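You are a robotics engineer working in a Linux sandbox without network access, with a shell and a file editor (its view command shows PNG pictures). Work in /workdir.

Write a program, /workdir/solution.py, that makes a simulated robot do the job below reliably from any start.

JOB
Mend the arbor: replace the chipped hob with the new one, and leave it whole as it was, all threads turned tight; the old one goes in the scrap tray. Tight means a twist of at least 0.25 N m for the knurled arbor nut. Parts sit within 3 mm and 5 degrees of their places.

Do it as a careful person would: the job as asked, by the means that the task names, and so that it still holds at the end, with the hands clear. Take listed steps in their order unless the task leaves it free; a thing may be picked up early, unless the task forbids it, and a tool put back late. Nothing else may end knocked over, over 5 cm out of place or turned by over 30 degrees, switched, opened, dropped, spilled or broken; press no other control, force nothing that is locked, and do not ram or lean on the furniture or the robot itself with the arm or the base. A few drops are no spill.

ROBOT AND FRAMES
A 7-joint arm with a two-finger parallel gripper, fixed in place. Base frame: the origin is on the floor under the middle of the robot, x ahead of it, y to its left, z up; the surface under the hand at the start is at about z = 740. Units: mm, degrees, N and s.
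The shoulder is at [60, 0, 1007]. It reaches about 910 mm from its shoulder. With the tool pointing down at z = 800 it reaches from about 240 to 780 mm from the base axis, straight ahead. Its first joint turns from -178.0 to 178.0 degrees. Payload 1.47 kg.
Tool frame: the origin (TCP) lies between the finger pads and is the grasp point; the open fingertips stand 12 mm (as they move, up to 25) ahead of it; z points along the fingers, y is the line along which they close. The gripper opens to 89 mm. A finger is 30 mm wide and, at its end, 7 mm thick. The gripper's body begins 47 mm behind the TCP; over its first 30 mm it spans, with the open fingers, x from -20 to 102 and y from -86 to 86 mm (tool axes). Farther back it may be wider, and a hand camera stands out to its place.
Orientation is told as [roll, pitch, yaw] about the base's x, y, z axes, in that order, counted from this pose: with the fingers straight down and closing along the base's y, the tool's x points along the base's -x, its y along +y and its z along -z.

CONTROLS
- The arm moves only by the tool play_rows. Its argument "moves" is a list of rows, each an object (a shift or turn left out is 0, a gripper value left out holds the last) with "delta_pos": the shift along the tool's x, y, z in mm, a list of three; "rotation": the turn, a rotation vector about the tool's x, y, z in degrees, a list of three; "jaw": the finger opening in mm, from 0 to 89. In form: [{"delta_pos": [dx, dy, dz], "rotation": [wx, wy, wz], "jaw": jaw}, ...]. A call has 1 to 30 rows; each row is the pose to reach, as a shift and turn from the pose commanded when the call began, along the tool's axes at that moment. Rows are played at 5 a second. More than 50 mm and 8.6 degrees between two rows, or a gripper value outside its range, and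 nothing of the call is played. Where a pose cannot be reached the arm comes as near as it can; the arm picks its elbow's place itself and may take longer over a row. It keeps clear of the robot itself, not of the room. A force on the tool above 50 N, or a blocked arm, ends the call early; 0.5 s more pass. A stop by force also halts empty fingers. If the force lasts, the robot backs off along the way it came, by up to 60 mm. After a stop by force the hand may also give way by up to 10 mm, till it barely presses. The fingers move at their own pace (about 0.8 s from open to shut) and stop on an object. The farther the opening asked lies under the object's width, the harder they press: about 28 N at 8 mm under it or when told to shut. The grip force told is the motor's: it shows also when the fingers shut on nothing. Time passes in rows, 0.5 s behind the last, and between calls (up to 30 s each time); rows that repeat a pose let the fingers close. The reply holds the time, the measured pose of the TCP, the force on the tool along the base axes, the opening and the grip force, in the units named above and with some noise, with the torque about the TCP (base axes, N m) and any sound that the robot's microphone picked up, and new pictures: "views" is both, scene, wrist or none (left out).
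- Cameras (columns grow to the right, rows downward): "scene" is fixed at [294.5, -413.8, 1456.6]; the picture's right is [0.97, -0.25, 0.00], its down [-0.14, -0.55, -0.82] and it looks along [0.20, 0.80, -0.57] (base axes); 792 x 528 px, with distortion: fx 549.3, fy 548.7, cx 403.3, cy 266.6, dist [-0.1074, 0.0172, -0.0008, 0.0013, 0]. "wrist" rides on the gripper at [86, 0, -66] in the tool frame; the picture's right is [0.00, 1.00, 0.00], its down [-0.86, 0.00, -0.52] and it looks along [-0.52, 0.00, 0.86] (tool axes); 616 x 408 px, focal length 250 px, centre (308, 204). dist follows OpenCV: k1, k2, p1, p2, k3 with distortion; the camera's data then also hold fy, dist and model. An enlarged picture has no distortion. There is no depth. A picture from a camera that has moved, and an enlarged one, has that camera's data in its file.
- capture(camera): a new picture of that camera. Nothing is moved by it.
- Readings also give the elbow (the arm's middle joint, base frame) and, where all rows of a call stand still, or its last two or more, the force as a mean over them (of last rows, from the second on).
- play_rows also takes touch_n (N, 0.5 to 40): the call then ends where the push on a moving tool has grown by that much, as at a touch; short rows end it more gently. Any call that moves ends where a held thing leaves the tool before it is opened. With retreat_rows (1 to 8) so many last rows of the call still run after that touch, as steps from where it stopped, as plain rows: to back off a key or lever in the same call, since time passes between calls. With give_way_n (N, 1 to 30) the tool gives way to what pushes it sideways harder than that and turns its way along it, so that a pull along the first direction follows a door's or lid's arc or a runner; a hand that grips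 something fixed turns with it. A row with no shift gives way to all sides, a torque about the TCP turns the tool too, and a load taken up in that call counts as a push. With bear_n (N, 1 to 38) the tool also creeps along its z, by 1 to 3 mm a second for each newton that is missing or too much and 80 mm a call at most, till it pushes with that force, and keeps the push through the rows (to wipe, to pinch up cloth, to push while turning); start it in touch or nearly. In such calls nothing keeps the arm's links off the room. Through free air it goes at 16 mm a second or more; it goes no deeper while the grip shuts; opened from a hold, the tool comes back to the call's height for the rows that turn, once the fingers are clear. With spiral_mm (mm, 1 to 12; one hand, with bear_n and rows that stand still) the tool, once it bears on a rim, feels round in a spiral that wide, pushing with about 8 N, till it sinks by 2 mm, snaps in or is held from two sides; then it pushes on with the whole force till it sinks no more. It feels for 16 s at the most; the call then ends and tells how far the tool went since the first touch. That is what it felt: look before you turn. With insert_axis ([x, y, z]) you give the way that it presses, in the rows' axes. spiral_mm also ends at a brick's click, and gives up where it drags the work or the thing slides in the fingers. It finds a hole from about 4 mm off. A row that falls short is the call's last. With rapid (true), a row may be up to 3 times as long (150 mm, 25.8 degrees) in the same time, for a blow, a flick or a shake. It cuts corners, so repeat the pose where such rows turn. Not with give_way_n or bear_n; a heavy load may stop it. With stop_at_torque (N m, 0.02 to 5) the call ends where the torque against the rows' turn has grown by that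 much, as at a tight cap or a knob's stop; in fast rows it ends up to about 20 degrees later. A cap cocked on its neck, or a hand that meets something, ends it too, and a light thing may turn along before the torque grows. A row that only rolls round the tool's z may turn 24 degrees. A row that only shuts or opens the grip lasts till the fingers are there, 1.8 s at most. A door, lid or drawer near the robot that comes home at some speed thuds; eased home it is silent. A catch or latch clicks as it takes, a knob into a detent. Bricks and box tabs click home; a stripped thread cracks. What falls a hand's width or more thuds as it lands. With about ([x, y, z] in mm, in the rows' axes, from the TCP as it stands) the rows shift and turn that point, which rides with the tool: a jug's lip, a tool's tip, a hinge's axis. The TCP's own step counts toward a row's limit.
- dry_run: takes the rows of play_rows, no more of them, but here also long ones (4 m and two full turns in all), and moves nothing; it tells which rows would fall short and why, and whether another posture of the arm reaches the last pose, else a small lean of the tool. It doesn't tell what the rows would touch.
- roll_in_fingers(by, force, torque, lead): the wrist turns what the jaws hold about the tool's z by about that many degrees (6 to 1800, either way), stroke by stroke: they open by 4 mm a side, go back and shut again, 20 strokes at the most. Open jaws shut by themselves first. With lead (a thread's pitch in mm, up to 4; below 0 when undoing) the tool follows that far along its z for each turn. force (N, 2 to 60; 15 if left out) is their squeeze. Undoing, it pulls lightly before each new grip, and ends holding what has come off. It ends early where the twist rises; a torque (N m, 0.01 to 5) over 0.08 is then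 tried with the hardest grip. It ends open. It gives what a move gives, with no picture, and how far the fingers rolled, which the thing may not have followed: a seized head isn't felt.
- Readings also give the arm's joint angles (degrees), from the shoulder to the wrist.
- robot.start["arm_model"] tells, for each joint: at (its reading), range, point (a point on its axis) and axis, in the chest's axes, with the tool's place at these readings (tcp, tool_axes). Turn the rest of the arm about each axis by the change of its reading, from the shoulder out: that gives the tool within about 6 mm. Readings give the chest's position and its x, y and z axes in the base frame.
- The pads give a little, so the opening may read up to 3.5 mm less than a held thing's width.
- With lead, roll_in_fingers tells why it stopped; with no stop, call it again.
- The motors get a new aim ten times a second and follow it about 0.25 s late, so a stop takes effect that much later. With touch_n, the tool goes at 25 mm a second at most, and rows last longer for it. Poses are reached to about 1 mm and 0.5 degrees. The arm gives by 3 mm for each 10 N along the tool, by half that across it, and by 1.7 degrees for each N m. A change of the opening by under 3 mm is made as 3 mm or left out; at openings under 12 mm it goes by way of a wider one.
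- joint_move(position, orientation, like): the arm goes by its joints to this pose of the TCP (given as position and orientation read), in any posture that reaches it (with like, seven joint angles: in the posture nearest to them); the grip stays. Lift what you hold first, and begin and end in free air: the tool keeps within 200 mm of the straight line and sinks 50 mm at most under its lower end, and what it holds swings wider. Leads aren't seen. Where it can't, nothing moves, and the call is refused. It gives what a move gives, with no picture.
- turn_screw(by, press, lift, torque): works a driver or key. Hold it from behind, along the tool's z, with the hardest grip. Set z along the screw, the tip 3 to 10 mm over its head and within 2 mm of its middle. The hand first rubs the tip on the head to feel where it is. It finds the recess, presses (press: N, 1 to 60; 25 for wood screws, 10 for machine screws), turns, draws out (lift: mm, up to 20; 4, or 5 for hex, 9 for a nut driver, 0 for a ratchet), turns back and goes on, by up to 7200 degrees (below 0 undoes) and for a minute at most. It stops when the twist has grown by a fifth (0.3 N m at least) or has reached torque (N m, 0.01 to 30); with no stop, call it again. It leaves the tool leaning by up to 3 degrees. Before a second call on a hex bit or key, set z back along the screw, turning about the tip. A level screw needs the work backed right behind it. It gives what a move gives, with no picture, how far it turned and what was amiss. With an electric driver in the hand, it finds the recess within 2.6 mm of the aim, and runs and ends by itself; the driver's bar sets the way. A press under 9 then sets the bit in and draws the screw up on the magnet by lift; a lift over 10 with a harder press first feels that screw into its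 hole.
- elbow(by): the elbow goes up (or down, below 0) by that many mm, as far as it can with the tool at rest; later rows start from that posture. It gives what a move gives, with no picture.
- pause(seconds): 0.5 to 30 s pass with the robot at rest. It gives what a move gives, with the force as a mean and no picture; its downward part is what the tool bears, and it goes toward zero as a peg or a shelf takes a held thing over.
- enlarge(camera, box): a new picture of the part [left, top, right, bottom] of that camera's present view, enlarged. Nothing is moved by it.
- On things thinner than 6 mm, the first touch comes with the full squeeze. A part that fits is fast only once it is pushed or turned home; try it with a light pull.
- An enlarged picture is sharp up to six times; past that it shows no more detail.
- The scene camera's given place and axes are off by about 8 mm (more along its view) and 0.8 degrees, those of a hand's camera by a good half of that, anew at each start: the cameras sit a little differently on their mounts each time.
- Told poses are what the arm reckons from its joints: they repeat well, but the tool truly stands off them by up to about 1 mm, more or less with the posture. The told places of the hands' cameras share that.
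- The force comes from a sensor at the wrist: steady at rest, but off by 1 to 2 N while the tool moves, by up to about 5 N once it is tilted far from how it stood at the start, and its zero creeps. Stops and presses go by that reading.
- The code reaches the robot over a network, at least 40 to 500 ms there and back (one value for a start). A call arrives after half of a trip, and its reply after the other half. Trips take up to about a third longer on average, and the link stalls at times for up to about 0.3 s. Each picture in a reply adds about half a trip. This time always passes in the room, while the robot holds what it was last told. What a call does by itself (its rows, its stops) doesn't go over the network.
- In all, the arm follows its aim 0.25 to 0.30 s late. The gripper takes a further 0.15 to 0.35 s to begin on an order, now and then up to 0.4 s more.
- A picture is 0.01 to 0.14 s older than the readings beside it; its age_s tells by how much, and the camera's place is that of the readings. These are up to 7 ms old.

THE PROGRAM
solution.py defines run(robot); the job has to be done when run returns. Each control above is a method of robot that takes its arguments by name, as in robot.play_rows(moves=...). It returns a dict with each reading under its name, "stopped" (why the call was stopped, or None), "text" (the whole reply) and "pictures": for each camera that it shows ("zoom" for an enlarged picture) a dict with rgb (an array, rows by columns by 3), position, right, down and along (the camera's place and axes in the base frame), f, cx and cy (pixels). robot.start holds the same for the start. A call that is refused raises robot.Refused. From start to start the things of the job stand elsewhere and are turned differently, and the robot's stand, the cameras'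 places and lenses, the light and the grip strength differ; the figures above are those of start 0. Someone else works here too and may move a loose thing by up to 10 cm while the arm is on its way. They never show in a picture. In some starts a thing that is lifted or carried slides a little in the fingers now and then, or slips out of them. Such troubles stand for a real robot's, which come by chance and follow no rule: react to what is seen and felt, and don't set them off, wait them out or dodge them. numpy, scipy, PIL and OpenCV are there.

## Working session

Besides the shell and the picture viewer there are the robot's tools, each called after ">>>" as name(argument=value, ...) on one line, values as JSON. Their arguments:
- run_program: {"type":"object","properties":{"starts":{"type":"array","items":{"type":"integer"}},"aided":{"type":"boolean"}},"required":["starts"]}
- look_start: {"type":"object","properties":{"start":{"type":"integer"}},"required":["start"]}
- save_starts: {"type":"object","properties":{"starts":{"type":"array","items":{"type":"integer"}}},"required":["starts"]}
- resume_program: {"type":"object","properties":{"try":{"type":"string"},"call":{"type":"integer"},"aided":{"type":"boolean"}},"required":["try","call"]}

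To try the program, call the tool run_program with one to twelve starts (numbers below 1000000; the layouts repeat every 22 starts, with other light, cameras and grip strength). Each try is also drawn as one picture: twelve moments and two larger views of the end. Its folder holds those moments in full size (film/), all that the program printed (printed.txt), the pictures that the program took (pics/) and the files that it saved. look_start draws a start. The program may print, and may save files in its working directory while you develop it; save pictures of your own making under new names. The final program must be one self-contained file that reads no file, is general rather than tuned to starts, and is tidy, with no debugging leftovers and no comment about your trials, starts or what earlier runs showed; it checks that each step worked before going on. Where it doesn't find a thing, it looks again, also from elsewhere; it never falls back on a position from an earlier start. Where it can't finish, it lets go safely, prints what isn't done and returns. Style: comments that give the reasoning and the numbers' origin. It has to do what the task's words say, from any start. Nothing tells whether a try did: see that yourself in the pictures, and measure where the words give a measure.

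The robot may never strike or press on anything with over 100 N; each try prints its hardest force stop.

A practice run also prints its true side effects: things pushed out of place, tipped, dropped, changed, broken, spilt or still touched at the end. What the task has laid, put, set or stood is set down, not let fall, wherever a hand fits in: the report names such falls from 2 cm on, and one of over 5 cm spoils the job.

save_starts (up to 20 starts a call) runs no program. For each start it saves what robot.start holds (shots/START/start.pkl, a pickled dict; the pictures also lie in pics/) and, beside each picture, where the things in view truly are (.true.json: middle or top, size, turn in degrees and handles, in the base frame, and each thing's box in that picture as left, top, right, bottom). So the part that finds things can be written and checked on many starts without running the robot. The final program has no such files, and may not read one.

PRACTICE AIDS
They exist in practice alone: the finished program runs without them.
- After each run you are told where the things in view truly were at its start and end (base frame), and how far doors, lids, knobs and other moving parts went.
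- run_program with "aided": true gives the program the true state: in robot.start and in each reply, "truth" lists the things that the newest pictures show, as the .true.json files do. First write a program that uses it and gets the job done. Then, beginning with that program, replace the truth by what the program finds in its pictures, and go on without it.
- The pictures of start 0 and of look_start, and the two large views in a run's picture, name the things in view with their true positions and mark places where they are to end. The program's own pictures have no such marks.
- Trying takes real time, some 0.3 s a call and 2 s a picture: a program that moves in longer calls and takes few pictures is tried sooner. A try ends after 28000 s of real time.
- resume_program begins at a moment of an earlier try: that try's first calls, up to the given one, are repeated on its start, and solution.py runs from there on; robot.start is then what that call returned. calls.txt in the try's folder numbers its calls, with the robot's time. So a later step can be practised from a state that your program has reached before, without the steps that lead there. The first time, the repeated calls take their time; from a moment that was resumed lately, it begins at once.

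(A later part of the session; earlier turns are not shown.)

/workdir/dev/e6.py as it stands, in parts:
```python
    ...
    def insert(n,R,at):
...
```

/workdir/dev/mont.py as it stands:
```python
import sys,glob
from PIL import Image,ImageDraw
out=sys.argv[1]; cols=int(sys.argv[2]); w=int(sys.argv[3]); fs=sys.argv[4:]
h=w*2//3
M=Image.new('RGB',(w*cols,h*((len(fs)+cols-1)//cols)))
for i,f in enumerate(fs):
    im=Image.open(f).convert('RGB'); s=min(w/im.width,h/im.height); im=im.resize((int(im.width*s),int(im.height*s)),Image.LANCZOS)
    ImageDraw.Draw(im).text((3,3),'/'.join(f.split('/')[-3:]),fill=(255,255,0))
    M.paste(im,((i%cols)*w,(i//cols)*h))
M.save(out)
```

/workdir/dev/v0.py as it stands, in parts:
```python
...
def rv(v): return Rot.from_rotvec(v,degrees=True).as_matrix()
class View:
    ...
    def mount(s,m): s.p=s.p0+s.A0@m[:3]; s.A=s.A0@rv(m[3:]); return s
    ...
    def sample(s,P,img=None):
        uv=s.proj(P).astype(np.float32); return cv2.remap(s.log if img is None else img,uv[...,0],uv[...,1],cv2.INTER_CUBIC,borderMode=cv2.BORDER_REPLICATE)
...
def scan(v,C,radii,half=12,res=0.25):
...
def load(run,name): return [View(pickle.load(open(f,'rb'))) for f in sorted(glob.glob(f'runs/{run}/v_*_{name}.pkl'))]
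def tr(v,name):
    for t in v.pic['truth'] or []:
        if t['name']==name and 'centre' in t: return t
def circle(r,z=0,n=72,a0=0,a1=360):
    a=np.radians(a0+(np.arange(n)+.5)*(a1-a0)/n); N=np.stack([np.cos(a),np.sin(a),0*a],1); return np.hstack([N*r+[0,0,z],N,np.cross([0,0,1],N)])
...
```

```bash
cd /workdir && for s in 0 1 2 6; do echo == $s; grep "^undo\|^pull\|^off\|^grip p\|^at nut" runs/008_start$s/printed.txt | head -16| cut -c1-140; done; grep "do up" runs/008_start1/printed.txt | cut -c1-150
```

```text
== 0
at nut p[615.9 317.6 952. ] c[0.1 0.3 0. ] o[0.0, 0.0, -150.2] F[ 0.2 -0.3  0.2] T[0.03, 0.02, 0.02] 56.0/0.1 t24.7 
grip p[615.6 318.1 952.3] c[ 0.4 -0.2 -0.3] o[-0.1, -0.1, 48.2] F[-0.7  0.2  0.1] T[-0.04, 0.05, 0.03] 37.9/26.6 t28.2 
undo p[616.1 318.5 953.3] c[-0.1 -0.6  0. ] o[0.0, -0.3, 7.7] F[-0.1  0.1  0.1] T[0.0, 0.0, -0.18] 37.9/26.1 t31.7 
undo p[614.9 318.  954.7] c[ 1.1 -0.1 -0. ] o[0.1, 0.0, 8.3] F[-2.5 -0.1  0.1] T[0.11, 0.07, -0.02] 36.8/24.4 t40.6 
undo p[615.9 318.1 955.8] c[ 0.1 -0.2  0.2] o[-0.1, 0.1, 8.2] F[ 0.6  1.3 -0.8] T[-0.13, -0.08, 0.05] 37.7/25.8 t49.1 
undo p[616.3 318.2 957.4] c[-0.3 -0.3 -0.1] o[-0.1, -0.1, 8.2] F[-0.1  0.8  0. ] T[-0.01, -0.03, 0.03] 37.7/24.9 t57.6 
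pull p[616.3 318.2 957.4] c[-0.3 -0.3  3.9] o[-0.1, -0.1, 8.1] F[ 0.7  1.  -7.9] T[0.02, -0.1, 0.05] 37.7/25.0 t58.7 
undo p[616.1 318.1 958.2] c[-0.1 -0.2  0.5] o[0.1, -0.2, 8.1] F[ 0.   0.7 -0.5] T[0.01, 0.0, -0.02] 36.8/22.1 t68.4 
pull p[616.1 318.1 958.3] c[-0.1 -0.2  4.4] o[0.1, -0.1, 8.1] F[ 0.6  0.7 -8.4] T[0.05, -0.08, 0.05] 36.8/22.5 t69.4 
undo p[615.8 317.8 960.2] c[ 0.2  0.1 -0.2] o[0.0, -0.2, 8.0] F[-0.3  0.5  0. ] T[-0.01, -0.04, 0.05] 37.7/24.2 t78.8 
pull p[615.8 317.8 960.2] c[0.2 0.1 3.8] o[0.0, -0.1, 7.9] F[ 0.2  0.3 -5.9] T[0.07, -0.07, 0.05] 37.7/25.4 t79.8 
undo p[615.2 318.1 961.5] c[ 0.8 -0.2 -0.2] o[0.0, 0.1, 8.1] F[-3.7  0.3  0.2] T[0.03, 0.0, -0.03] 37.7/24.5 t89.4 
pull p[615.3 318.1 961.5] c[ 0.7 -0.2  3.8] o[0.0, 0.3, 8.2] F[-2.2  1.3 -6. ] T[0.07, -0.02, 0.01] 37.7/25.0 t90.5 
undo p[616.  317.8 962. ] c[-0.   0.1  0.6] o[0.1, -0.2, 8.4] F[-0.2  0.4 -1.1] T[0.0, -0.02, 0.01] 36.8/22.5 t100.0 
pull p[615.8 317.6 965.7] c[0.2 0.3 0.9] o[0.0, -0.2, 8.2] F[ 0.  -0.1 -1.2] T[0.0, 0.0, 0.01] 36.8/22.7 t101.0 
off p[616.3 317.7 978.3] c[-0.3  0.2  0.3] o[0.1, -0.2, 8.2] F[ 0.  -0.2 -1.2] T[0.02, -0.01, 0.02] 36.8/22.2 t102.3 
== 1
at nut p[ 617.2 -235.4  952. ] c[-0.1 -0.4  0. ] o[0.0, -0.2, 157.0] F[-0.5  0.7  0.3] T[-0.1, -0.06, -0.01] 56.1/0.1 t27.2 
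grip p[ 616.9 -236.   952.7] c[ 0.2  0.2 -0.7] o[0.0, -0.1, -18.9] F[-0.2  0.2  0.2] T[0.1, 0.02, 0.0] 38.0/26.3 t31.0 
undo p[ 617.1 -235.8  954.1] c[-0.  -0.  -0.8] o[0.1, -0.1, -58.6] F[-0.3  0.2  1.9] T[-0.04, 0.12, -0.04] 38.0/26.5 t34.4 
undo p[ 617.5 -236.1  954.6] c[-0.4  0.3  0.1] o[0.1, -0.2, -58.7] F[ 0.  -0.2  0.6] T[-0.04, -0.03, 0.02] 36.8/22.4 t43.0 
undo p[ 617.3 -236.   956.4] c[-0.2  0.2 -0.4] o[0.1, 0.0, -58.9] F[-0.1 -0.1  0.8] T[-0.04, -0.01, 0.01] 37.6/24.5 t51.5 
undo p[ 617.4 -235.8  957.2] c[-0.3 -0.   0.1] o[0.1, 0.0, -58.6] F[0.2 0.3 0.5] T[-0.05, 0.0, -0.05] 38.0/24.9 t60.3 
pull p[ 617.5 -235.8  957.2] c[-0.4 -0.   4.1] o[0.1, 0.0, -58.6] F[ 1.4 -0.6 -7.5] T[-0.09, -0.1, 0.03] 38.0/25.2 t61.4 
undo p[ 617.5 -236.   958.6] c[-0.4  0.2  0.1] o[0.1, 0.0, -58.7] F[-0.4  0.   0.5] T[0.0, -0.06, -0.04] 36.8/22.2 t71.2 
pull p[ 617.5 -236.   958.6] c[-0.4  0.2  4.1] o[0.1, 0.1, -58.7] F[ 0.9 -0.7 -8.1] T[-0.03, -0.13, 0.01] 36.8/22.5 t72.3 
undo p[ 616.7 -235.9  959.6] c[0.4 0.1 0.4] o[0.0, -0.1, -58.8] F[ 0.   0.3 -1.1] T[-0.02, -0.03, -0.01] 37.6/24.9 t81.9 
pull p[ 616.7 -235.8  963.5] c[ 0.4 -0.   0.5] o[0.1, -0.1, -59.0] F[ 0.   0.2 -1. ] T[-0.02, 0.0, -0.01] 37.6/24.5 t83.0 
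off p[ 616.6 -235.7  976.2] c[ 0.5 -0.1 -0.2] o[0.1, -0.1, -59.0] F[ 0.  -0.2 -1.1] T[0.03, 0.0, -0.01] 37.6/24.2 t84.2 
grip p[ 617.6 -236.   950.4] c[-0.2 -0.1 -0.1] o[0.0, 0.2, 172.1] F[0.3 0.4 0.5] T[0.03, 0.14, 0.08] 36.8/22.8 t405.0 
== 2
at nut p[ 378.1 -574.1  951.5] c[-0.1  0.1  0.4] o[0.1, 0.0, 119.0] F[ 0.3 -0.1  0.4] T[0.01, 0.05, 0.0] 56.0/0.0 t29.1 
grip p[ 378.  -574.8  951.7] c[0.  0.8 0.1] o[-0.1, -0.1, -37.3] F[ 0.2 -0.5  0.2] T[-0.08, 0.14, 0.0] 36.8/24.2 t33.2 
undo p[ 377.7 -574.7  953.3] c[ 0.3  0.7 -0.1] o[-0.2, -0.1, -77.0] F[-2.5 -0.4 -1.5] T[-0.09, -0.13, 0.02] 36.8/22.9 t36.9 
undo p[ 378.1 -575.2  954.5] c[-0.1  1.2  0. ] o[-0.1, -0.1, -76.8] F[-1.7 -3.6 -1.1] T[-0.03, -0.04, -0.03] 37.6/25.0 t46.0 
undo p[ 377.6 -574.7  955.7] c[0.4 0.7 0.1] o[-0.1, -0.3, -76.9] F[-2.5  0.4 -0.5] T[0.0, 0.03, -0.04] 38.0/25.4 t55.1 
undo p[ 377.8 -575.   956.5] c[0.2 1.  0.7] o[-0.1, -0.2, -76.8] F[-0.7 -2.9 -0.9] T[0.01, 0.05, -0.04] 36.8/25.1 t64.8 
pull p[ 377.9 -575.   956.5] c[0.1 1.  4.7] o[-0.2, -0.2, -76.8] F[-0.3 -3.9 -5.9] T[-0.11, -0.05, -0.03] 36.8/24.6 t66.1 
undo p[ 378.1 -575.1  958.4] c[-0.1  1.1  0.1] o[-0.1, -0.2, -76.8] F[-1.6 -2.7 -1.4] T[-0.02, 0.01, -0.03] 37.6/24.4 t76.2 
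pull p[ 378.1 -575.1  958.4] c[-0.1  1.1  4.1] o[-0.1, -0.1, -76.7] F[-0.8 -4.  -6.4] T[-0.09, -0.06, -0.03] 37.6/24.5 t77.5 
undo p[ 378.1 -574.7  959.4] c[-0.1  0.7  0.4] o[0.0, -0.2, -76.9] F[-0.4  0.1 -0.2] T[-0.04, 0.04, 0.01] 38.0/26.2 t87.4 
pull p[ 378.1 -574.4  963. ] c[-0.1  0.4  0.8] o[0.0, -0.2, -77.1] F[ 0.2  0.3 -1.3] T[-0.05, 0.04, 0.0] 38.0/25.9 t88.6 
off p[ 378.5 -574.   975.4] c[-0.5 -0.   0.4] o[0.0, -0.2, -77.1] F[ 0.   0.3 -1.2] T[-0.04, 0.0, 0.0] 38.0/25.4 t90.1 
== 6
at nut p[532.9 405.6 952. ] c[0.1 0.3 0. ] o[-0.1, -0.2, -139.5] F[0.3 0.  0.1] T[-0.02, 0.05, 0.01] 55.9/0.1 t29.5 
grip p[532.8 406.1 952.4] c[ 0.2 -0.2 -0.4] o[0.0, -0.1, 41.4] F[-0.3  0.4  0.2] T[0.12, 0.04, -0.01] 38.1/25.9 t33.7 
undo p[532.8 406.5 953.8] c[ 0.2 -0.6 -0.5] o[0.0, 0.1, 1.8] F[0.4 0.8 0.7] T[0.0, 0.05, -0.04] 38.1/25.9 t37.3 
undo p[532.5 406.1 954.8] c[ 0.5 -0.2 -0.1] o[0.2, -0.1, 1.7] F[0.3 3.  0.5] T[0.0, -0.05, -0.04] 36.6/22.2 t46.3 
undo p[532.3 406.4 955.5] c[ 0.7 -0.5  0.5] o[0.1, 0.1, 1.6] F[-3.   0.7  0.2] T[-0.03, 0.02, -0.04] 37.7/24.6 t55.5 
undo p[532.5 406.3 957.1] c[ 0.5 -0.4  0.2] o[-0.1, 0.1, 1.7] F[0.2 1.4 0.7] T[-0.02, 0.04, -0.03] 38.1/25.8 t64.5 
pull p[532.5 406.3 957.1] c[ 0.5 -0.4  4.2] o[-0.1, 0.1, 1.5] F[ 1.4  1.1 -8.6] T[0.03, 0.0, 0.05] 38.1/25.6 t65.7 
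undo p[532.6 406.4 958.7] c[ 0.4 -0.5 -0. ] o[0.1, 0.1, 1.4] F[0.3 1.8 0.5] T[-0.07, 0.01, 0.0] 36.6/23.1 t75.4 
pull p[532.6 406.5 958.7] c[ 0.4 -0.6  4. ] o[0.0, 0.1, 1.3] F[ 1.2  1.3 -8.1] T[0.01, -0.04, 0.05] 36.6/22.3 t76.6 
undo p[532.7 406.  959.8] c[ 0.3 -0.1  0.2] o[0.0, 0.2, 1.4] F[ 0.   0.6 -1.1] T[-0.04, 0.01, 0.01] 37.7/24.4 t87.6 
pull p[532.9 406.  964.5] c[ 0.1 -0.1 -0.5] o[0.0, 0.1, 1.4] F[ 0.2  0.2 -1.1] T[-0.04, 0.03, 0.0] 37.7/24.4 t88.8 
off p[533.4 406.3 976.2] c[-0.4 -0.4 -0.2] o[0.0, 0.1, 1.4] F[ 0.1  0.2 -1.3] T[-0.03, 0.02, 0.0] 37.7/24.5 t91.0 
do up p[ 617.7 -236.1  957.5] c[ 0.1 -0.3 -1.4] o[-0.1, -0.1, 2.3] F[ 0.5 -0.4  2.8] T[-0.02, 0.05, 0.01] 37.6/25.7 t352.0 
do up p[ 617.3 -235.9  955. ] c[ 0.5 -0.5 -0.3] o[-0.1, -0.1, 2.2] F[0.  0.3 0.1] T[-0.01, 0.04, -0.01] 36.3/27.4 t361.3 
do up p[ 617.1 -236.2  954. ] c[ 0.7 -0.2 -0.6] o[0.0, -0.1, 2.3] F[-1.2 -0.9  2.4] T[-0.01, 0.03, 0.0] 37.6/25.5 t370.5 
do up p[ 617.7 -236.   952.1] c[ 0.1 -0.4 -0. ] o[-0.1, -0.2, 2.4] F[-0.3  0.4  0.2] T[0.04, -0.04, 0.03] 37.6/25.0 t379.0 
do up p[ 617.1 -236.   950.7] c[ 0.7 -0.4  0. ] o[-0.1, 0.0, 2.4] F[-0.4  0.2  0.7] T[-0.18, -0.14, -0.04] 36.8/22.8 t387.8 
do up p[ 617.4 -236.1  950.3] c[0. 0. 0.] o[0.0, 0.1, 120.9] F[0.1 1.2 0.4] T[-0.01, 0.04, -0.39] 36.8/22.5 t395.5 stopped in row 11: the torque grew 
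```

```bash
cd /workdir && for s in 0 2 8; do echo == $s; sed -n '/^INSERT/,$p' runs/008_start$s/printed.txt | grep -v "^      T\|^\[(" | head -24 | cut -c1-135; done
```

```text
== 0
INSERT hob err [0.3 0.3 0. ] dang -4.7
hover hob p[612.8 317.  977.3] c[ 0.  -0.1  0. ] o[0.1, 47.8, -157.5] F[-0.2  0.  -4. ] T[-0.02, -0.01, 0.0] 53.2/27.8 t245.1 
down p[613.3 317.  956.5] c[0. 0. 0.] o[0.1, 47.7, -157.6] F[-0.7  0.1 -4.1] T[-0.03, -0.07, -0.03] 53.2/28.2 t247.4 stopped in row 6: 
   bottom 923.2
press p[612.9 317.  953.1] c[0.4 0.  0.4] o[-0.3, 47.9, -157.9] F[-1.1 -0.6 -3.8] T[-0.07, 0.02, -0.02] 53.2/27.4 t248.4 
down p[612.9 316.5 947.1] c[0. 0. 0.] o[-0.3, 47.9, -157.7] F[-1.1 -1.1 -3.2] T[-0.1, 0.01, 0.04] 53.2/27.9 t249.8 stopped in row 3: to
   bottom 913.8
press p[612.8 316.5 947.1] c[ 0.1  0.  -3. ] o[-0.3, 48.1, -157.8] F[-1.  -1.   2.7] T[-0.07, 0.08, 0.02] 53.2/27.7 t250.8 
wig1.0 p[612.8 316.4 946.9] c[ 0.1  0.  -2.8] o[-0.3, 48.2, -157.1] F[-0.4 -0.1  2.8] T[-0.07, 0.04, 0.01] 53.2/27.7 t251.6 
wig2.0 p[612.7 316.6 945.9] c[ 0.3 -0.2 -1.8] o[-0.2, 48.2, -155.8] F[-0.5 -0.2  2. ] T[-0.07, -0.04, 0.09] 53.2/27.3 t252.5 
down p[612.7 316.7 945.5] c[0. 0. 0.] o[0.0, 48.3, -155.4] F[ 0.5  0.5 -1. ] T[-0.13, -0.06, 0.14] 53.2/28.2 t253.6 stopped in row 2: t
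   bottom 912.2
press p[612.6 316.6 945.4] c[ 0.1  0.1 -2.9] o[-0.1, 48.5, -155.5] F[-0.4 -0.6  3.2] T[-0.15, 0.03, 0.15] 53.2/27.6 t254.6 
wig1.0 p[612.7 316.5 943.4] c[ 0.   0.1 -0.9] o[-0.5, 48.2, -155.1] F[ 0.5  0.4 -0.2] T[-0.08, -0.07, 0.04] 53.2/27.2 t255.4 
down p[612.6 316.6 939.5] c[0. 0. 0.] o[-0.2, 48.1, -154.6] F[-1.8 -0.1 -6. ] T[-0.12, 0.0, -0.04] 53.2/27.2 t256.5 stopped in row 2: t
   bottom 906.2
press p[612.9 316.7 940.2] c[-0.3 -0.1 -3.7] o[0.0, 47.9, -154.6] F[-1.2  0.  -2.5] T[-0.05, -0.04, 0.02] 53.2/27.2 t257.6 
wig1.0 p[612.9 316.5 940. ] c[-0.3  0.  -3.5] o[-0.6, 48.1, -154.2] F[-0.9  0.  -3.7] T[-0.06, 0.0, -0.03] 53.2/27.6 t258.4 
wig2.0 p[612.9 316.5 939.9] c[-0.2 -0.  -3.4] o[-0.6, 48.0, -153.2] F[-1.3  0.1 -3.4] T[-0.07, 0.03, -0.04] 53.2/28.1 t259.3 
wig3.0 p[612.8 316.5 940.1] c[-0.1 -0.1 -3.6] o[-0.3, 48.1, -152.1] F[-1.6  0.3 -3.8] T[-0.02, 0.0, -0.03] 53.2/27.7 t260.1 
wig4.0 p[612.8 316.6 940.3] c[-0.1 -0.2 -3.8] o[-0.4, 48.2, -151.4] F[-3.   0.  -4.8] T[0.11, -0.01, -0.12] 53.2/27.2 t260.9 
wig5.0 p[612.9 316.6 940.4] c[-0.2 -0.3 -3.9] o[-0.7, 48.2, -150.9] F[-5.  -0.2 -5.2] T[0.15, 0.02, -0.29] 53.2/27.4 t261.8 
wig6.0 p[613.1 316.9 940.6] c[-0.3 -0.6 -4.1] o[-0.2, 47.9, -149.6] F[-4.6 -0.3 -5.6] T[0.11, 0.05, -0.32] 53.2/28.2 t262.6 
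wig7.0 p[613.4 317.  940.7] c[-0.6 -0.8 -4.2] o[-0.2, 47.7, -149.1] F[-4.2  2.3 -6.9] T[-0.1, -0.12, -0.78] 53.2/27.6 t263.6 
== 2
INSERT hob err [1.  1.7 0. ] dang 5.7
hover hob p[ 375.7 -569.8  978.1] c[ 0.5 -0.1 -0.2] o[-0.1, 48.2, 135.7] F[ 0.6  0.2 -4.4] T[-0.05, 0.03, -0.1] 53.2/27.4 t257.4 
down p[ 376.1 -570.3  969.6] c[0. 0. 0.] o[0.0, 48.2, 135.7] F[ 0.3 -1.3 -3.6] T[-0.1, 0.02, -0.07] 53.2/27.9 t260.0 stopped in row 4: 
   bottom 936.3
press p[ 375.7 -570.4  968.9] c[ 0.4  0.1 -2.3] o[0.2, 48.4, 135.8] F[ 0.3 -2.5  0.5] T[-0.16, 0.0, -0.06] 53.2/28.0 t261.2 
spiral p[ 376.  -573.2  947.9] c[0. 0. 0.] o[-1.7, 46.5, 133.9] F[ 0.8 -1.8 -1.6] T[0.02, 0.02, -0.13] 53.2/27.7 t264.9 stopped in row 
   | mean force: [0.78, -1.77, -1.65] ; joint angles: [70.6, -26.3, -130.9, 119.2, -4.4, -0.2, -21.5] ; joints allow a turn about the t
down p[ 376.  -573.2  948. ] c[0. 0. 0.] o[-1.7, 46.5, 133.9] F[ 0.5 -0.1 -2.7] T[0.02, 0.04, -0.13] 53.2/27.8 t266.1 stopped in row 2:
   bottom 914.7
press p[ 376.  -573.2  948. ] c[ 0.  0. -3.] o[-1.6, 46.5, 134.0] F[-0.1  1.3  2.3] T[0.1, 0.09, -0.15] 53.2/28.4 t267.3 
wig-1.0 p[ 376.  -572.9  947.7] c[ 0.  -0.3 -2.7] o[-1.3, 46.9, 133.3] F[0.3 0.9 2.6] T[0.09, 0.05, -0.17] 53.2/27.2 t268.4 
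wig-2.0 p[ 376.1 -572.8  947.4] c[-0.1 -0.3 -2.4] o[-1.2, 46.9, 132.3] F[0.3 0.8 2.2] T[0.0, 0.07, -0.15] 53.2/27.6 t269.6 
wig-3.0 p[ 376.  -572.7  946.8] c[ 0.  -0.4 -1.8] o[-1.3, 47.0, 131.4] F[ 0.9 -0.2  1.1] T[-0.04, 0.03, -0.15] 53.2/28.2 t270.6 
down p[ 375.9 -572.7  946.6] c[0. 0. 0.] o[-1.4, 47.0, 131.2] F[ 1.3 -0.4 -2. ] T[-0.1, -0.04, -0.22] 53.2/27.3 t271.9 stopped in row 2
   bottom 913.3
press p[ 375.9 -572.7  946.6] c[ 0.  0. -3.] o[-1.4, 47.0, 131.2] F[0.4 1.3 2.1] T[0.02, 0.0, -0.24] 53.2/27.9 t273.1 
wig-1.0 p[ 375.7 -572.8  943.9] c[ 0.2  0.1 -0.3] o[-1.5, 47.0, 130.2] F[ 1.1 -0.4 -2.4] T[-0.08, -0.03, -0.15] 53.2/27.8 t274.2 
down p[ 376.2 -572.9  940.5] c[0. 0. 0.] o[-1.6, 47.0, 130.0] F[ 2.4 -1.1 -7.3] T[-0.14, -0.01, -0.22] 53.2/27.6 t275.6 stopped in row 
   bottom 907.2
press p[ 376.2 -572.9  940.5] c[ 0.  0. -3.] o[-1.5, 47.1, 130.1] F[-0.2  2.2 -4.3] T[-0.03, -0.1, -0.25] 53.2/28.1 t276.9 
wig-1.0 p[ 375.9 -572.8  940. ] c[ 0.3 -0.1 -2.5] o[-1.7, 46.8, 129.2] F[ 0.7  0.2 -4.3] T[0.01, 0.06, -0.07] 53.2/28.4 t277.9 
wig-2.0 p[ 376.  -572.8  940. ] c[ 0.2 -0.  -2.5] o[-1.6, 46.8, 128.3] F[ 0.1  0.6 -4.4] T[0.01, 0.03, -0.04] 53.2/27.3 t279.0 
wig-3.0 p[ 375.9 -572.8  940. ] c[ 0.4 -0.  -2.5] o[-1.4, 46.7, 127.5] F[-0.4  0.7 -4.4] T[-0.09, 0.09, -0.03] 53.2/28.2 t280.2 
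wig-4.0 p[ 376.  -572.7  940. ] c[ 0.3 -0.1 -2.5] o[-0.9, 46.7, 127.2] F[-2.   3.3 -4.5] T[-0.17, 0.14, 0.14] 53.2/28.1 t281.3 
== 8
INSERT hob err [1.8 2.1 0. ] dang 4.0
hover hob p[629.  274.9 977.3] c[0.1 0.1 0. ] o[0.2, 47.9, -164.7] F[ 0.4  0.2 -4.7] T[-0.02, -0.03, -0.01] 53.1/27.7 t245.2 
down p[628.9 275.  968.6] c[0. 0. 0.] o[0.1, 47.9, -164.8] F[-0.4  0.  -4.5] T[0.04, -0.05, 0.03] 53.1/27.6 t247.5 stopped in row 4: to
   bottom 935.3
press p[629.1 275.3 968.7] c[-0.2 -0.3 -3.1] o[0.0, 47.9, -164.8] F[-2.2 -0.7 -0.4] T[0.0, 0.04, 0.02] 53.1/27.7 t248.7 
spiral p[625.6 274.4 944.1] c[0. 0. 0.] o[-0.9, 50.4, -166.6] F[-1.4 -0.1 -1.1] T[0.06, -0.04, -0.25] 53.1/27.7 t254.0 stopped in row 2
   | mean force: [-1.43, -0.06, -1.06] ; joint angles: [-109.5, -20.8, 136.8, 128.2, 9.4, -12.1, 11.7] ; joints allow a turn about the 
down p[625.6 274.3 944. ] c[0. 0. 0.] o[-1.1, 50.4, -166.7] F[-0.9  1.  -3.4] T[0.14, -0.03, -0.26] 53.1/27.7 t255.2 stopped in row 2: 
   bottom 910.7
press p[625.6 274.3 944. ] c[ 0.  0. -3.] o[-1.2, 50.4, -166.7] F[-3.2 -0.1  0.3] T[0.08, 0.19, -0.18] 53.1/27.2 t256.4 
yield p[625.6 274.3 944. ] c[-0.9 -0.1 -3. ] o[-1.1, 50.5, -166.7] F[0.2 0.1 2.1] T[0.05, 0.01, -0.21] 53.1/28.1 t257.6 
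wig-1.0 p[625.6 274.2 939.7] c[-0.9  0.1  1.3] o[-0.9, 50.5, -167.2] F[ 4.2  0.5 -5. ] T[0.04, -0.2, -0.01] 53.1/27.5 t258.6 
down p[625.6 274.2 928.2] c[0. 0. 0.] o[-0.8, 50.6, -167.2] F[ 5.2  0.6 -6.6] T[0.02, -0.17, 0.01] 53.1/27.5 t260.1 stopped in row 4: t
   bottom 894.9
press p[625.5 274.2 928.2] c[ 0.1  0.  -3. ] o[-0.8, 50.7, -167.1] F[ 4.5  1.2 -2.4] T[-0.03, -0.13, -0.08] 53.1/27.8 t261.4 
yield p[625.4 274.5 927.2] c[ 1.2 -0.1 -2. ] o[-0.7, 50.4, -167.1] F[ 0.2 -0.4 -5.8] T[0.01, -0.08, 0.0] 53.1/28.1 t262.7 
wig-1.0 p[625.6 274.2 929.3] c[ 1.   0.3 -4.1] o[-0.8, 50.3, -167.8] F[-0.1 -0.3 -5.1] T[0.0, -0.03, -0.01] 53.1/27.1 t263.6 
wig-2.0 p[625.6 274.5 928.2] c[ 1.   0.1 -3. ] o[-0.7, 50.2, -168.8] F[-0.5 -0.9 -4.9] T[0.04, -0.05, 0.06] 53.1/27.8 t264.6 
wig-3.0 p[625.5 274.5 928.4] c[ 1.2  0.2 -3.2] o[-0.6, 50.2, -169.7] F[-0.6 -0.8 -4.2] T[-0.02, -0.03, 0.04] 53.1/27.6 t265.6 
wig-4.0 p[625.4 274.4 928.4] c[ 1.3  0.4 -3.2] o[-0.3, 50.3, -170.4] F[-1.6 -1.8 -4.1] T[-0.1, -0.05, 0.09] 53.1/27.6 t266.6 
wig-5.0 p[625.3 274.4 928.4] c[ 1.4  0.4 -3.2] o[0.0, 50.6, -170.8] F[-0.8 -1.2 -4.6] T[-0.3, -0.21, 0.24] 53.1/27.9 t267.6 
wig-6.0 p[625.5 274.4 928.6] c[ 1.2  0.5 -3.4] o[-0.3, 50.5, -171.7] F[-0.2 -1.9 -4.6] T[-0.43, -0.17, 0.3] 53.1/27.7 t268.6 
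wig-7.0 p[625.3 274.4 928.6] c[ 1.4  0.6 -3.4] o[-0.1, 50.6, -172.2] F[ 0.5 -3.6 -4.9] T[-0.35, -0.16, 0.65] 53.1/27.7 t269.6 
wig-8.0 p[625.1 274.5 928.6] c[ 1.6  0.6 -3.4] o[-0.1, 50.6, -173.0] F[-0.1 -3.7 -5.2] T[-0.26, -0.04, 0.8] 53.1/28.3 t270.7 
```

```bash
cd /workdir && grep -rh "commanded pose" runs/00[3-8]*/printed.txt | sed 's/.*stopped in row [0-9]*//' | sort | uniq -c | sort -rn | head -8 | cut -c1-400; head -5 runs/008_start1/calls.txt; grep -rh "joints allow" runs/00[3-6]*/printed.txt | head -3 | cut -c1-400; ls runs/008_start1/pics | head -5; cat runs/008_start1/pics/$(ls runs/008_start1/pics | grep zoom | grep json | head -1)
```

```text
      7 : the force on the tool changed by as much as was asked; the commanded pose now lies on the row's line, as far along as the tool got
      4 : it sank and bears again, or is held from two sides; the commanded pose is now the measured one
      2 : the torque grew by the amount asked; the commanded pose is now the measured one
      1 : the force on the tool passed its limit at 91 N (the readings are from after the stop); the commanded pose is now the measured one
      1 : the force on the tool passed its limit at 84 N (the readings are from after the stop); the commanded pose is now the measured one
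      1 : the force on the tool passed its limit at 63 N (the readings are from after the stop); the commanded pose is now the measured one
      1 : the force on the tool passed its limit at 137 N (the readings are from after the stop); the commanded pose is now the measured one
      1 : the force on the tool changed by as much as was asked; the commanded pose now lies on the row's line, as far along as the tool got t 42.2
1 4.6 s play_rows
2 6.7 s play_rows
3 6.8 s capture
4 8.8 s play_rows
5 8.9 s enlarge
joints allow a turn about the tool's z of: [360.0, 0.0]
   | time: 11.0 ; position: [419.7, 319.6, 900.9] ; orientation: [0.3, 0.2, -150.3] ; force: [-0.3, 0.2, 0.2] ; wrist_torque: [-0.03, -0.04, 0.01] ; opening: 88.8 ; grasp_force: 0.0 ; joint angles: [46.5, 6.4, -4.8, 120.8, 0.3, 52.7, 11.8] ; elbow: [121.0, 58.2, 1292.0] ; joints allow a turn about the tool's z of: [160.0, -180.0] ; chest position: [0.0, -0.0, 1006.9] ; chest axes: [[1.0, 0.0, 0.00
   | time: 15.5 ; position: [420.3, 320.2, 752.2] ; orientation: [0.0, 0.2, -150.1] ; force: [-0.2, 0.0, 0.3] ; wrist_torque: [-0.01, -0.01, 0.01] ; opening: 88.8 ; grasp_force: 0.2 ; joint angles: [49.8, 23.7, -7.9, 126.0, 6.2, 30.5, 7.3] ; elbow: [171.8, 121.9, 1254.0] ; joints allow a turn about the tool's z of: [200.0, -230.0] ; chest position: [0.1, -0.0, 1006.9] ; chest axes: [[1.0, 0.0, 0.0
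000_scene.json
000_scene.png
000_wrist.json
000_wrist.png
004_wrist.json
{"position": [617.0, -235.8, 1085.2], "right": [-0.3851, -0.9229, 0.0002], "down": [-0.7891, 0.3294, 0.5186], "along": [-0.4787, 0.1995, -0.855], "f": 810.6, "cx": 308.0, "cy": 661.4, "age_s": 0.037}
```

```bash
cd /workdir && cat > dev/t4.py <<'E'
import sys; sys.path.insert(0,'dev')
from v0 import *
from PIL import Image
M=pickle.load(open('dev/mounts.pkl','rb'))
rows=[]
for run in list(M)[:4]:
    row=[]
    key=tr(load(run,'survey')[0],'milling arbor')['yaw']-90
    for nm in ['on_medium','on_running','on_long','on_old','bare','bare2']:
        v=load(run,nm)[0].mount(M[run][0]); C=M[run][1]+[0,0,936]
        c,s=scan(v,C,[9.1,10],half=3); print(run,nm,c-C,round(s,2))
        c[2]=913
        R=rv([0,0,key]); tt=np.arange(-16,16.01,.1); X,Y=np.meshgrid(tt+4,tt); im=v.sample(c+np.stack([X,Y,0*X],-1)@R.T,v.rgb)
        for x,y in [(14,3),(14,-3),(11,3),(11,-3)]: cv2.circle(im,(int((x+12)*10),int((y+16)*10)),1,(255,0,0),-1)
        row.append(im)
    rows.append(np.hstack(row))
im=np.vstack(rows); Image.fromarray((255*(im/255.)**0.7).astype(np.uint8)).save('pics/a.png')
E
python dev/t4.py
```

```text
008_start0 on_medium [-0.25  0.25  0.  ] 0.87
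008_start0 on_running [0.  0.5 0. ] 0.82
008_start0 on_long [-0.5   0.25  0.  ] 0.68
008_start0 on_old [ 0.  -0.5  0. ] 0.7
008_start0 bare [-0.25 -0.25  0.  ] 0.8
008_start0 bare2 [-0.25  0.    0.  ] 0.35
008_start1 on_medium [-0.25 -0.25  0.  ] 0.91
008_start1 on_running [-0.25 -0.25  0.  ] 0.87
008_start1 on_long [-0.5  0.   0. ] 0.64
008_start1 on_old [0.25 0.5  0.  ] 0.85
008_start1 bare [0.   0.25 0.  ] 0.68
008_start1 bare2 [-3.  -0.5  0. ] 0.32
008_start2 on_medium [0.   0.25 0.  ] 0.88
008_start2 on_running [0.  0.5 0. ] 0.81
008_start2 on_long [-0.25  0.    0.  ] 0.72
008_start2 on_old [0.25 0.5  0.  ] 0.82
008_start2 bare [-0.25  0.5   0.  ] 0.62
008_start2 bare2 [-1.5   2.75  0.  ] 0.28
008_start6 on_medium [ 0.  -0.5  0. ] 0.84
008_start6 on_running [ 0.   -0.25  0.  ] 0.79
008_start6 on_long [ 0.25 -0.25  0.  ] 0.67
008_start6 on_old [-0.5  0.   0. ] 0.87
008_start6 bare [ 0.  -0.5  0. ] 0.73
008_start6 bare2 [-1.5  -3.75  0.  ] 0.3
```

View /workdir/pics/a.png

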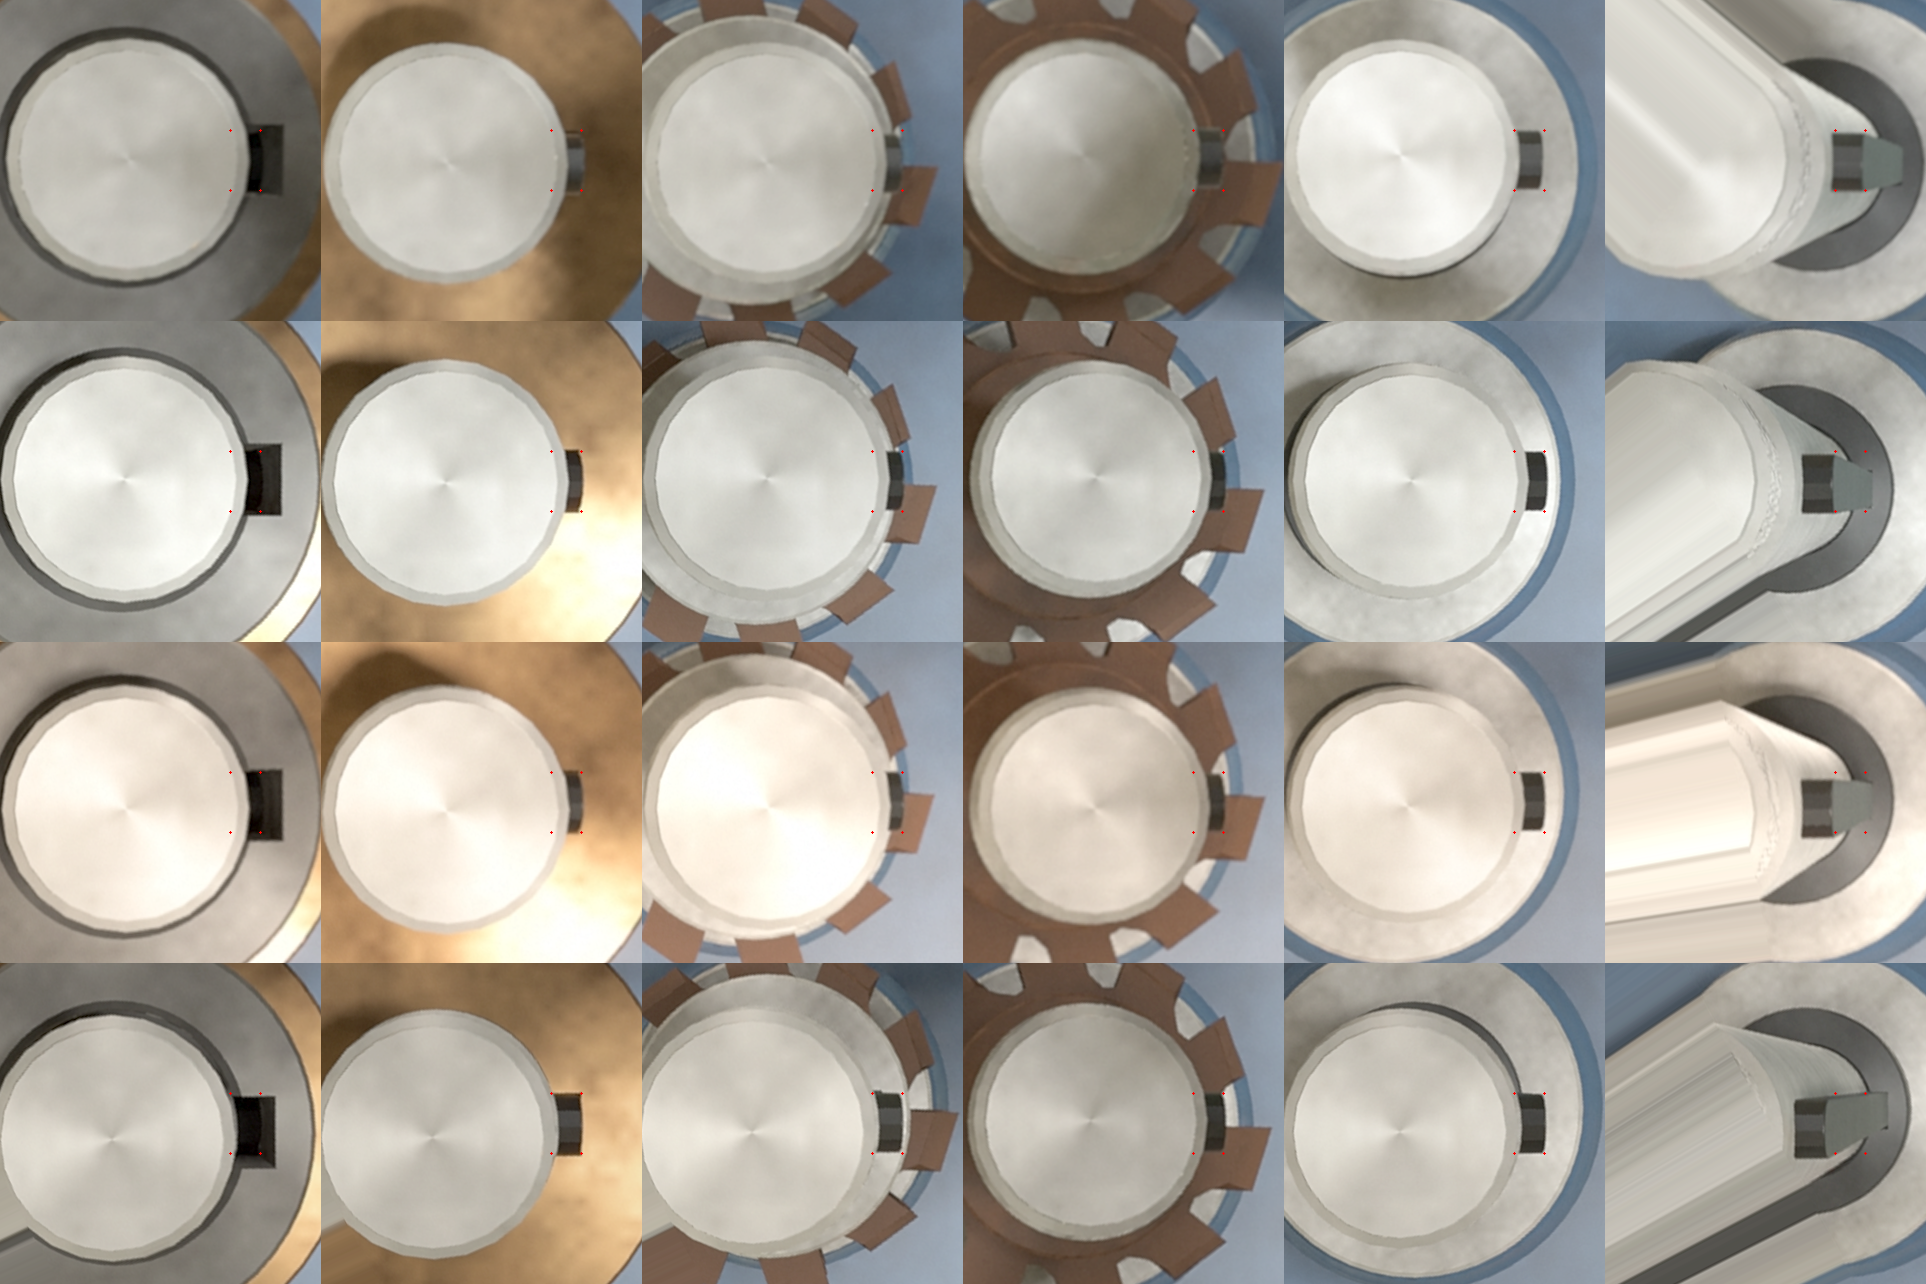

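```bash
cd /workdir && python dev/mont.py pics/b.png 3 660 shots/{3,5,9,10,12,18,4,2,20}/pics/000_scene.png
```

```text
(no output)
```

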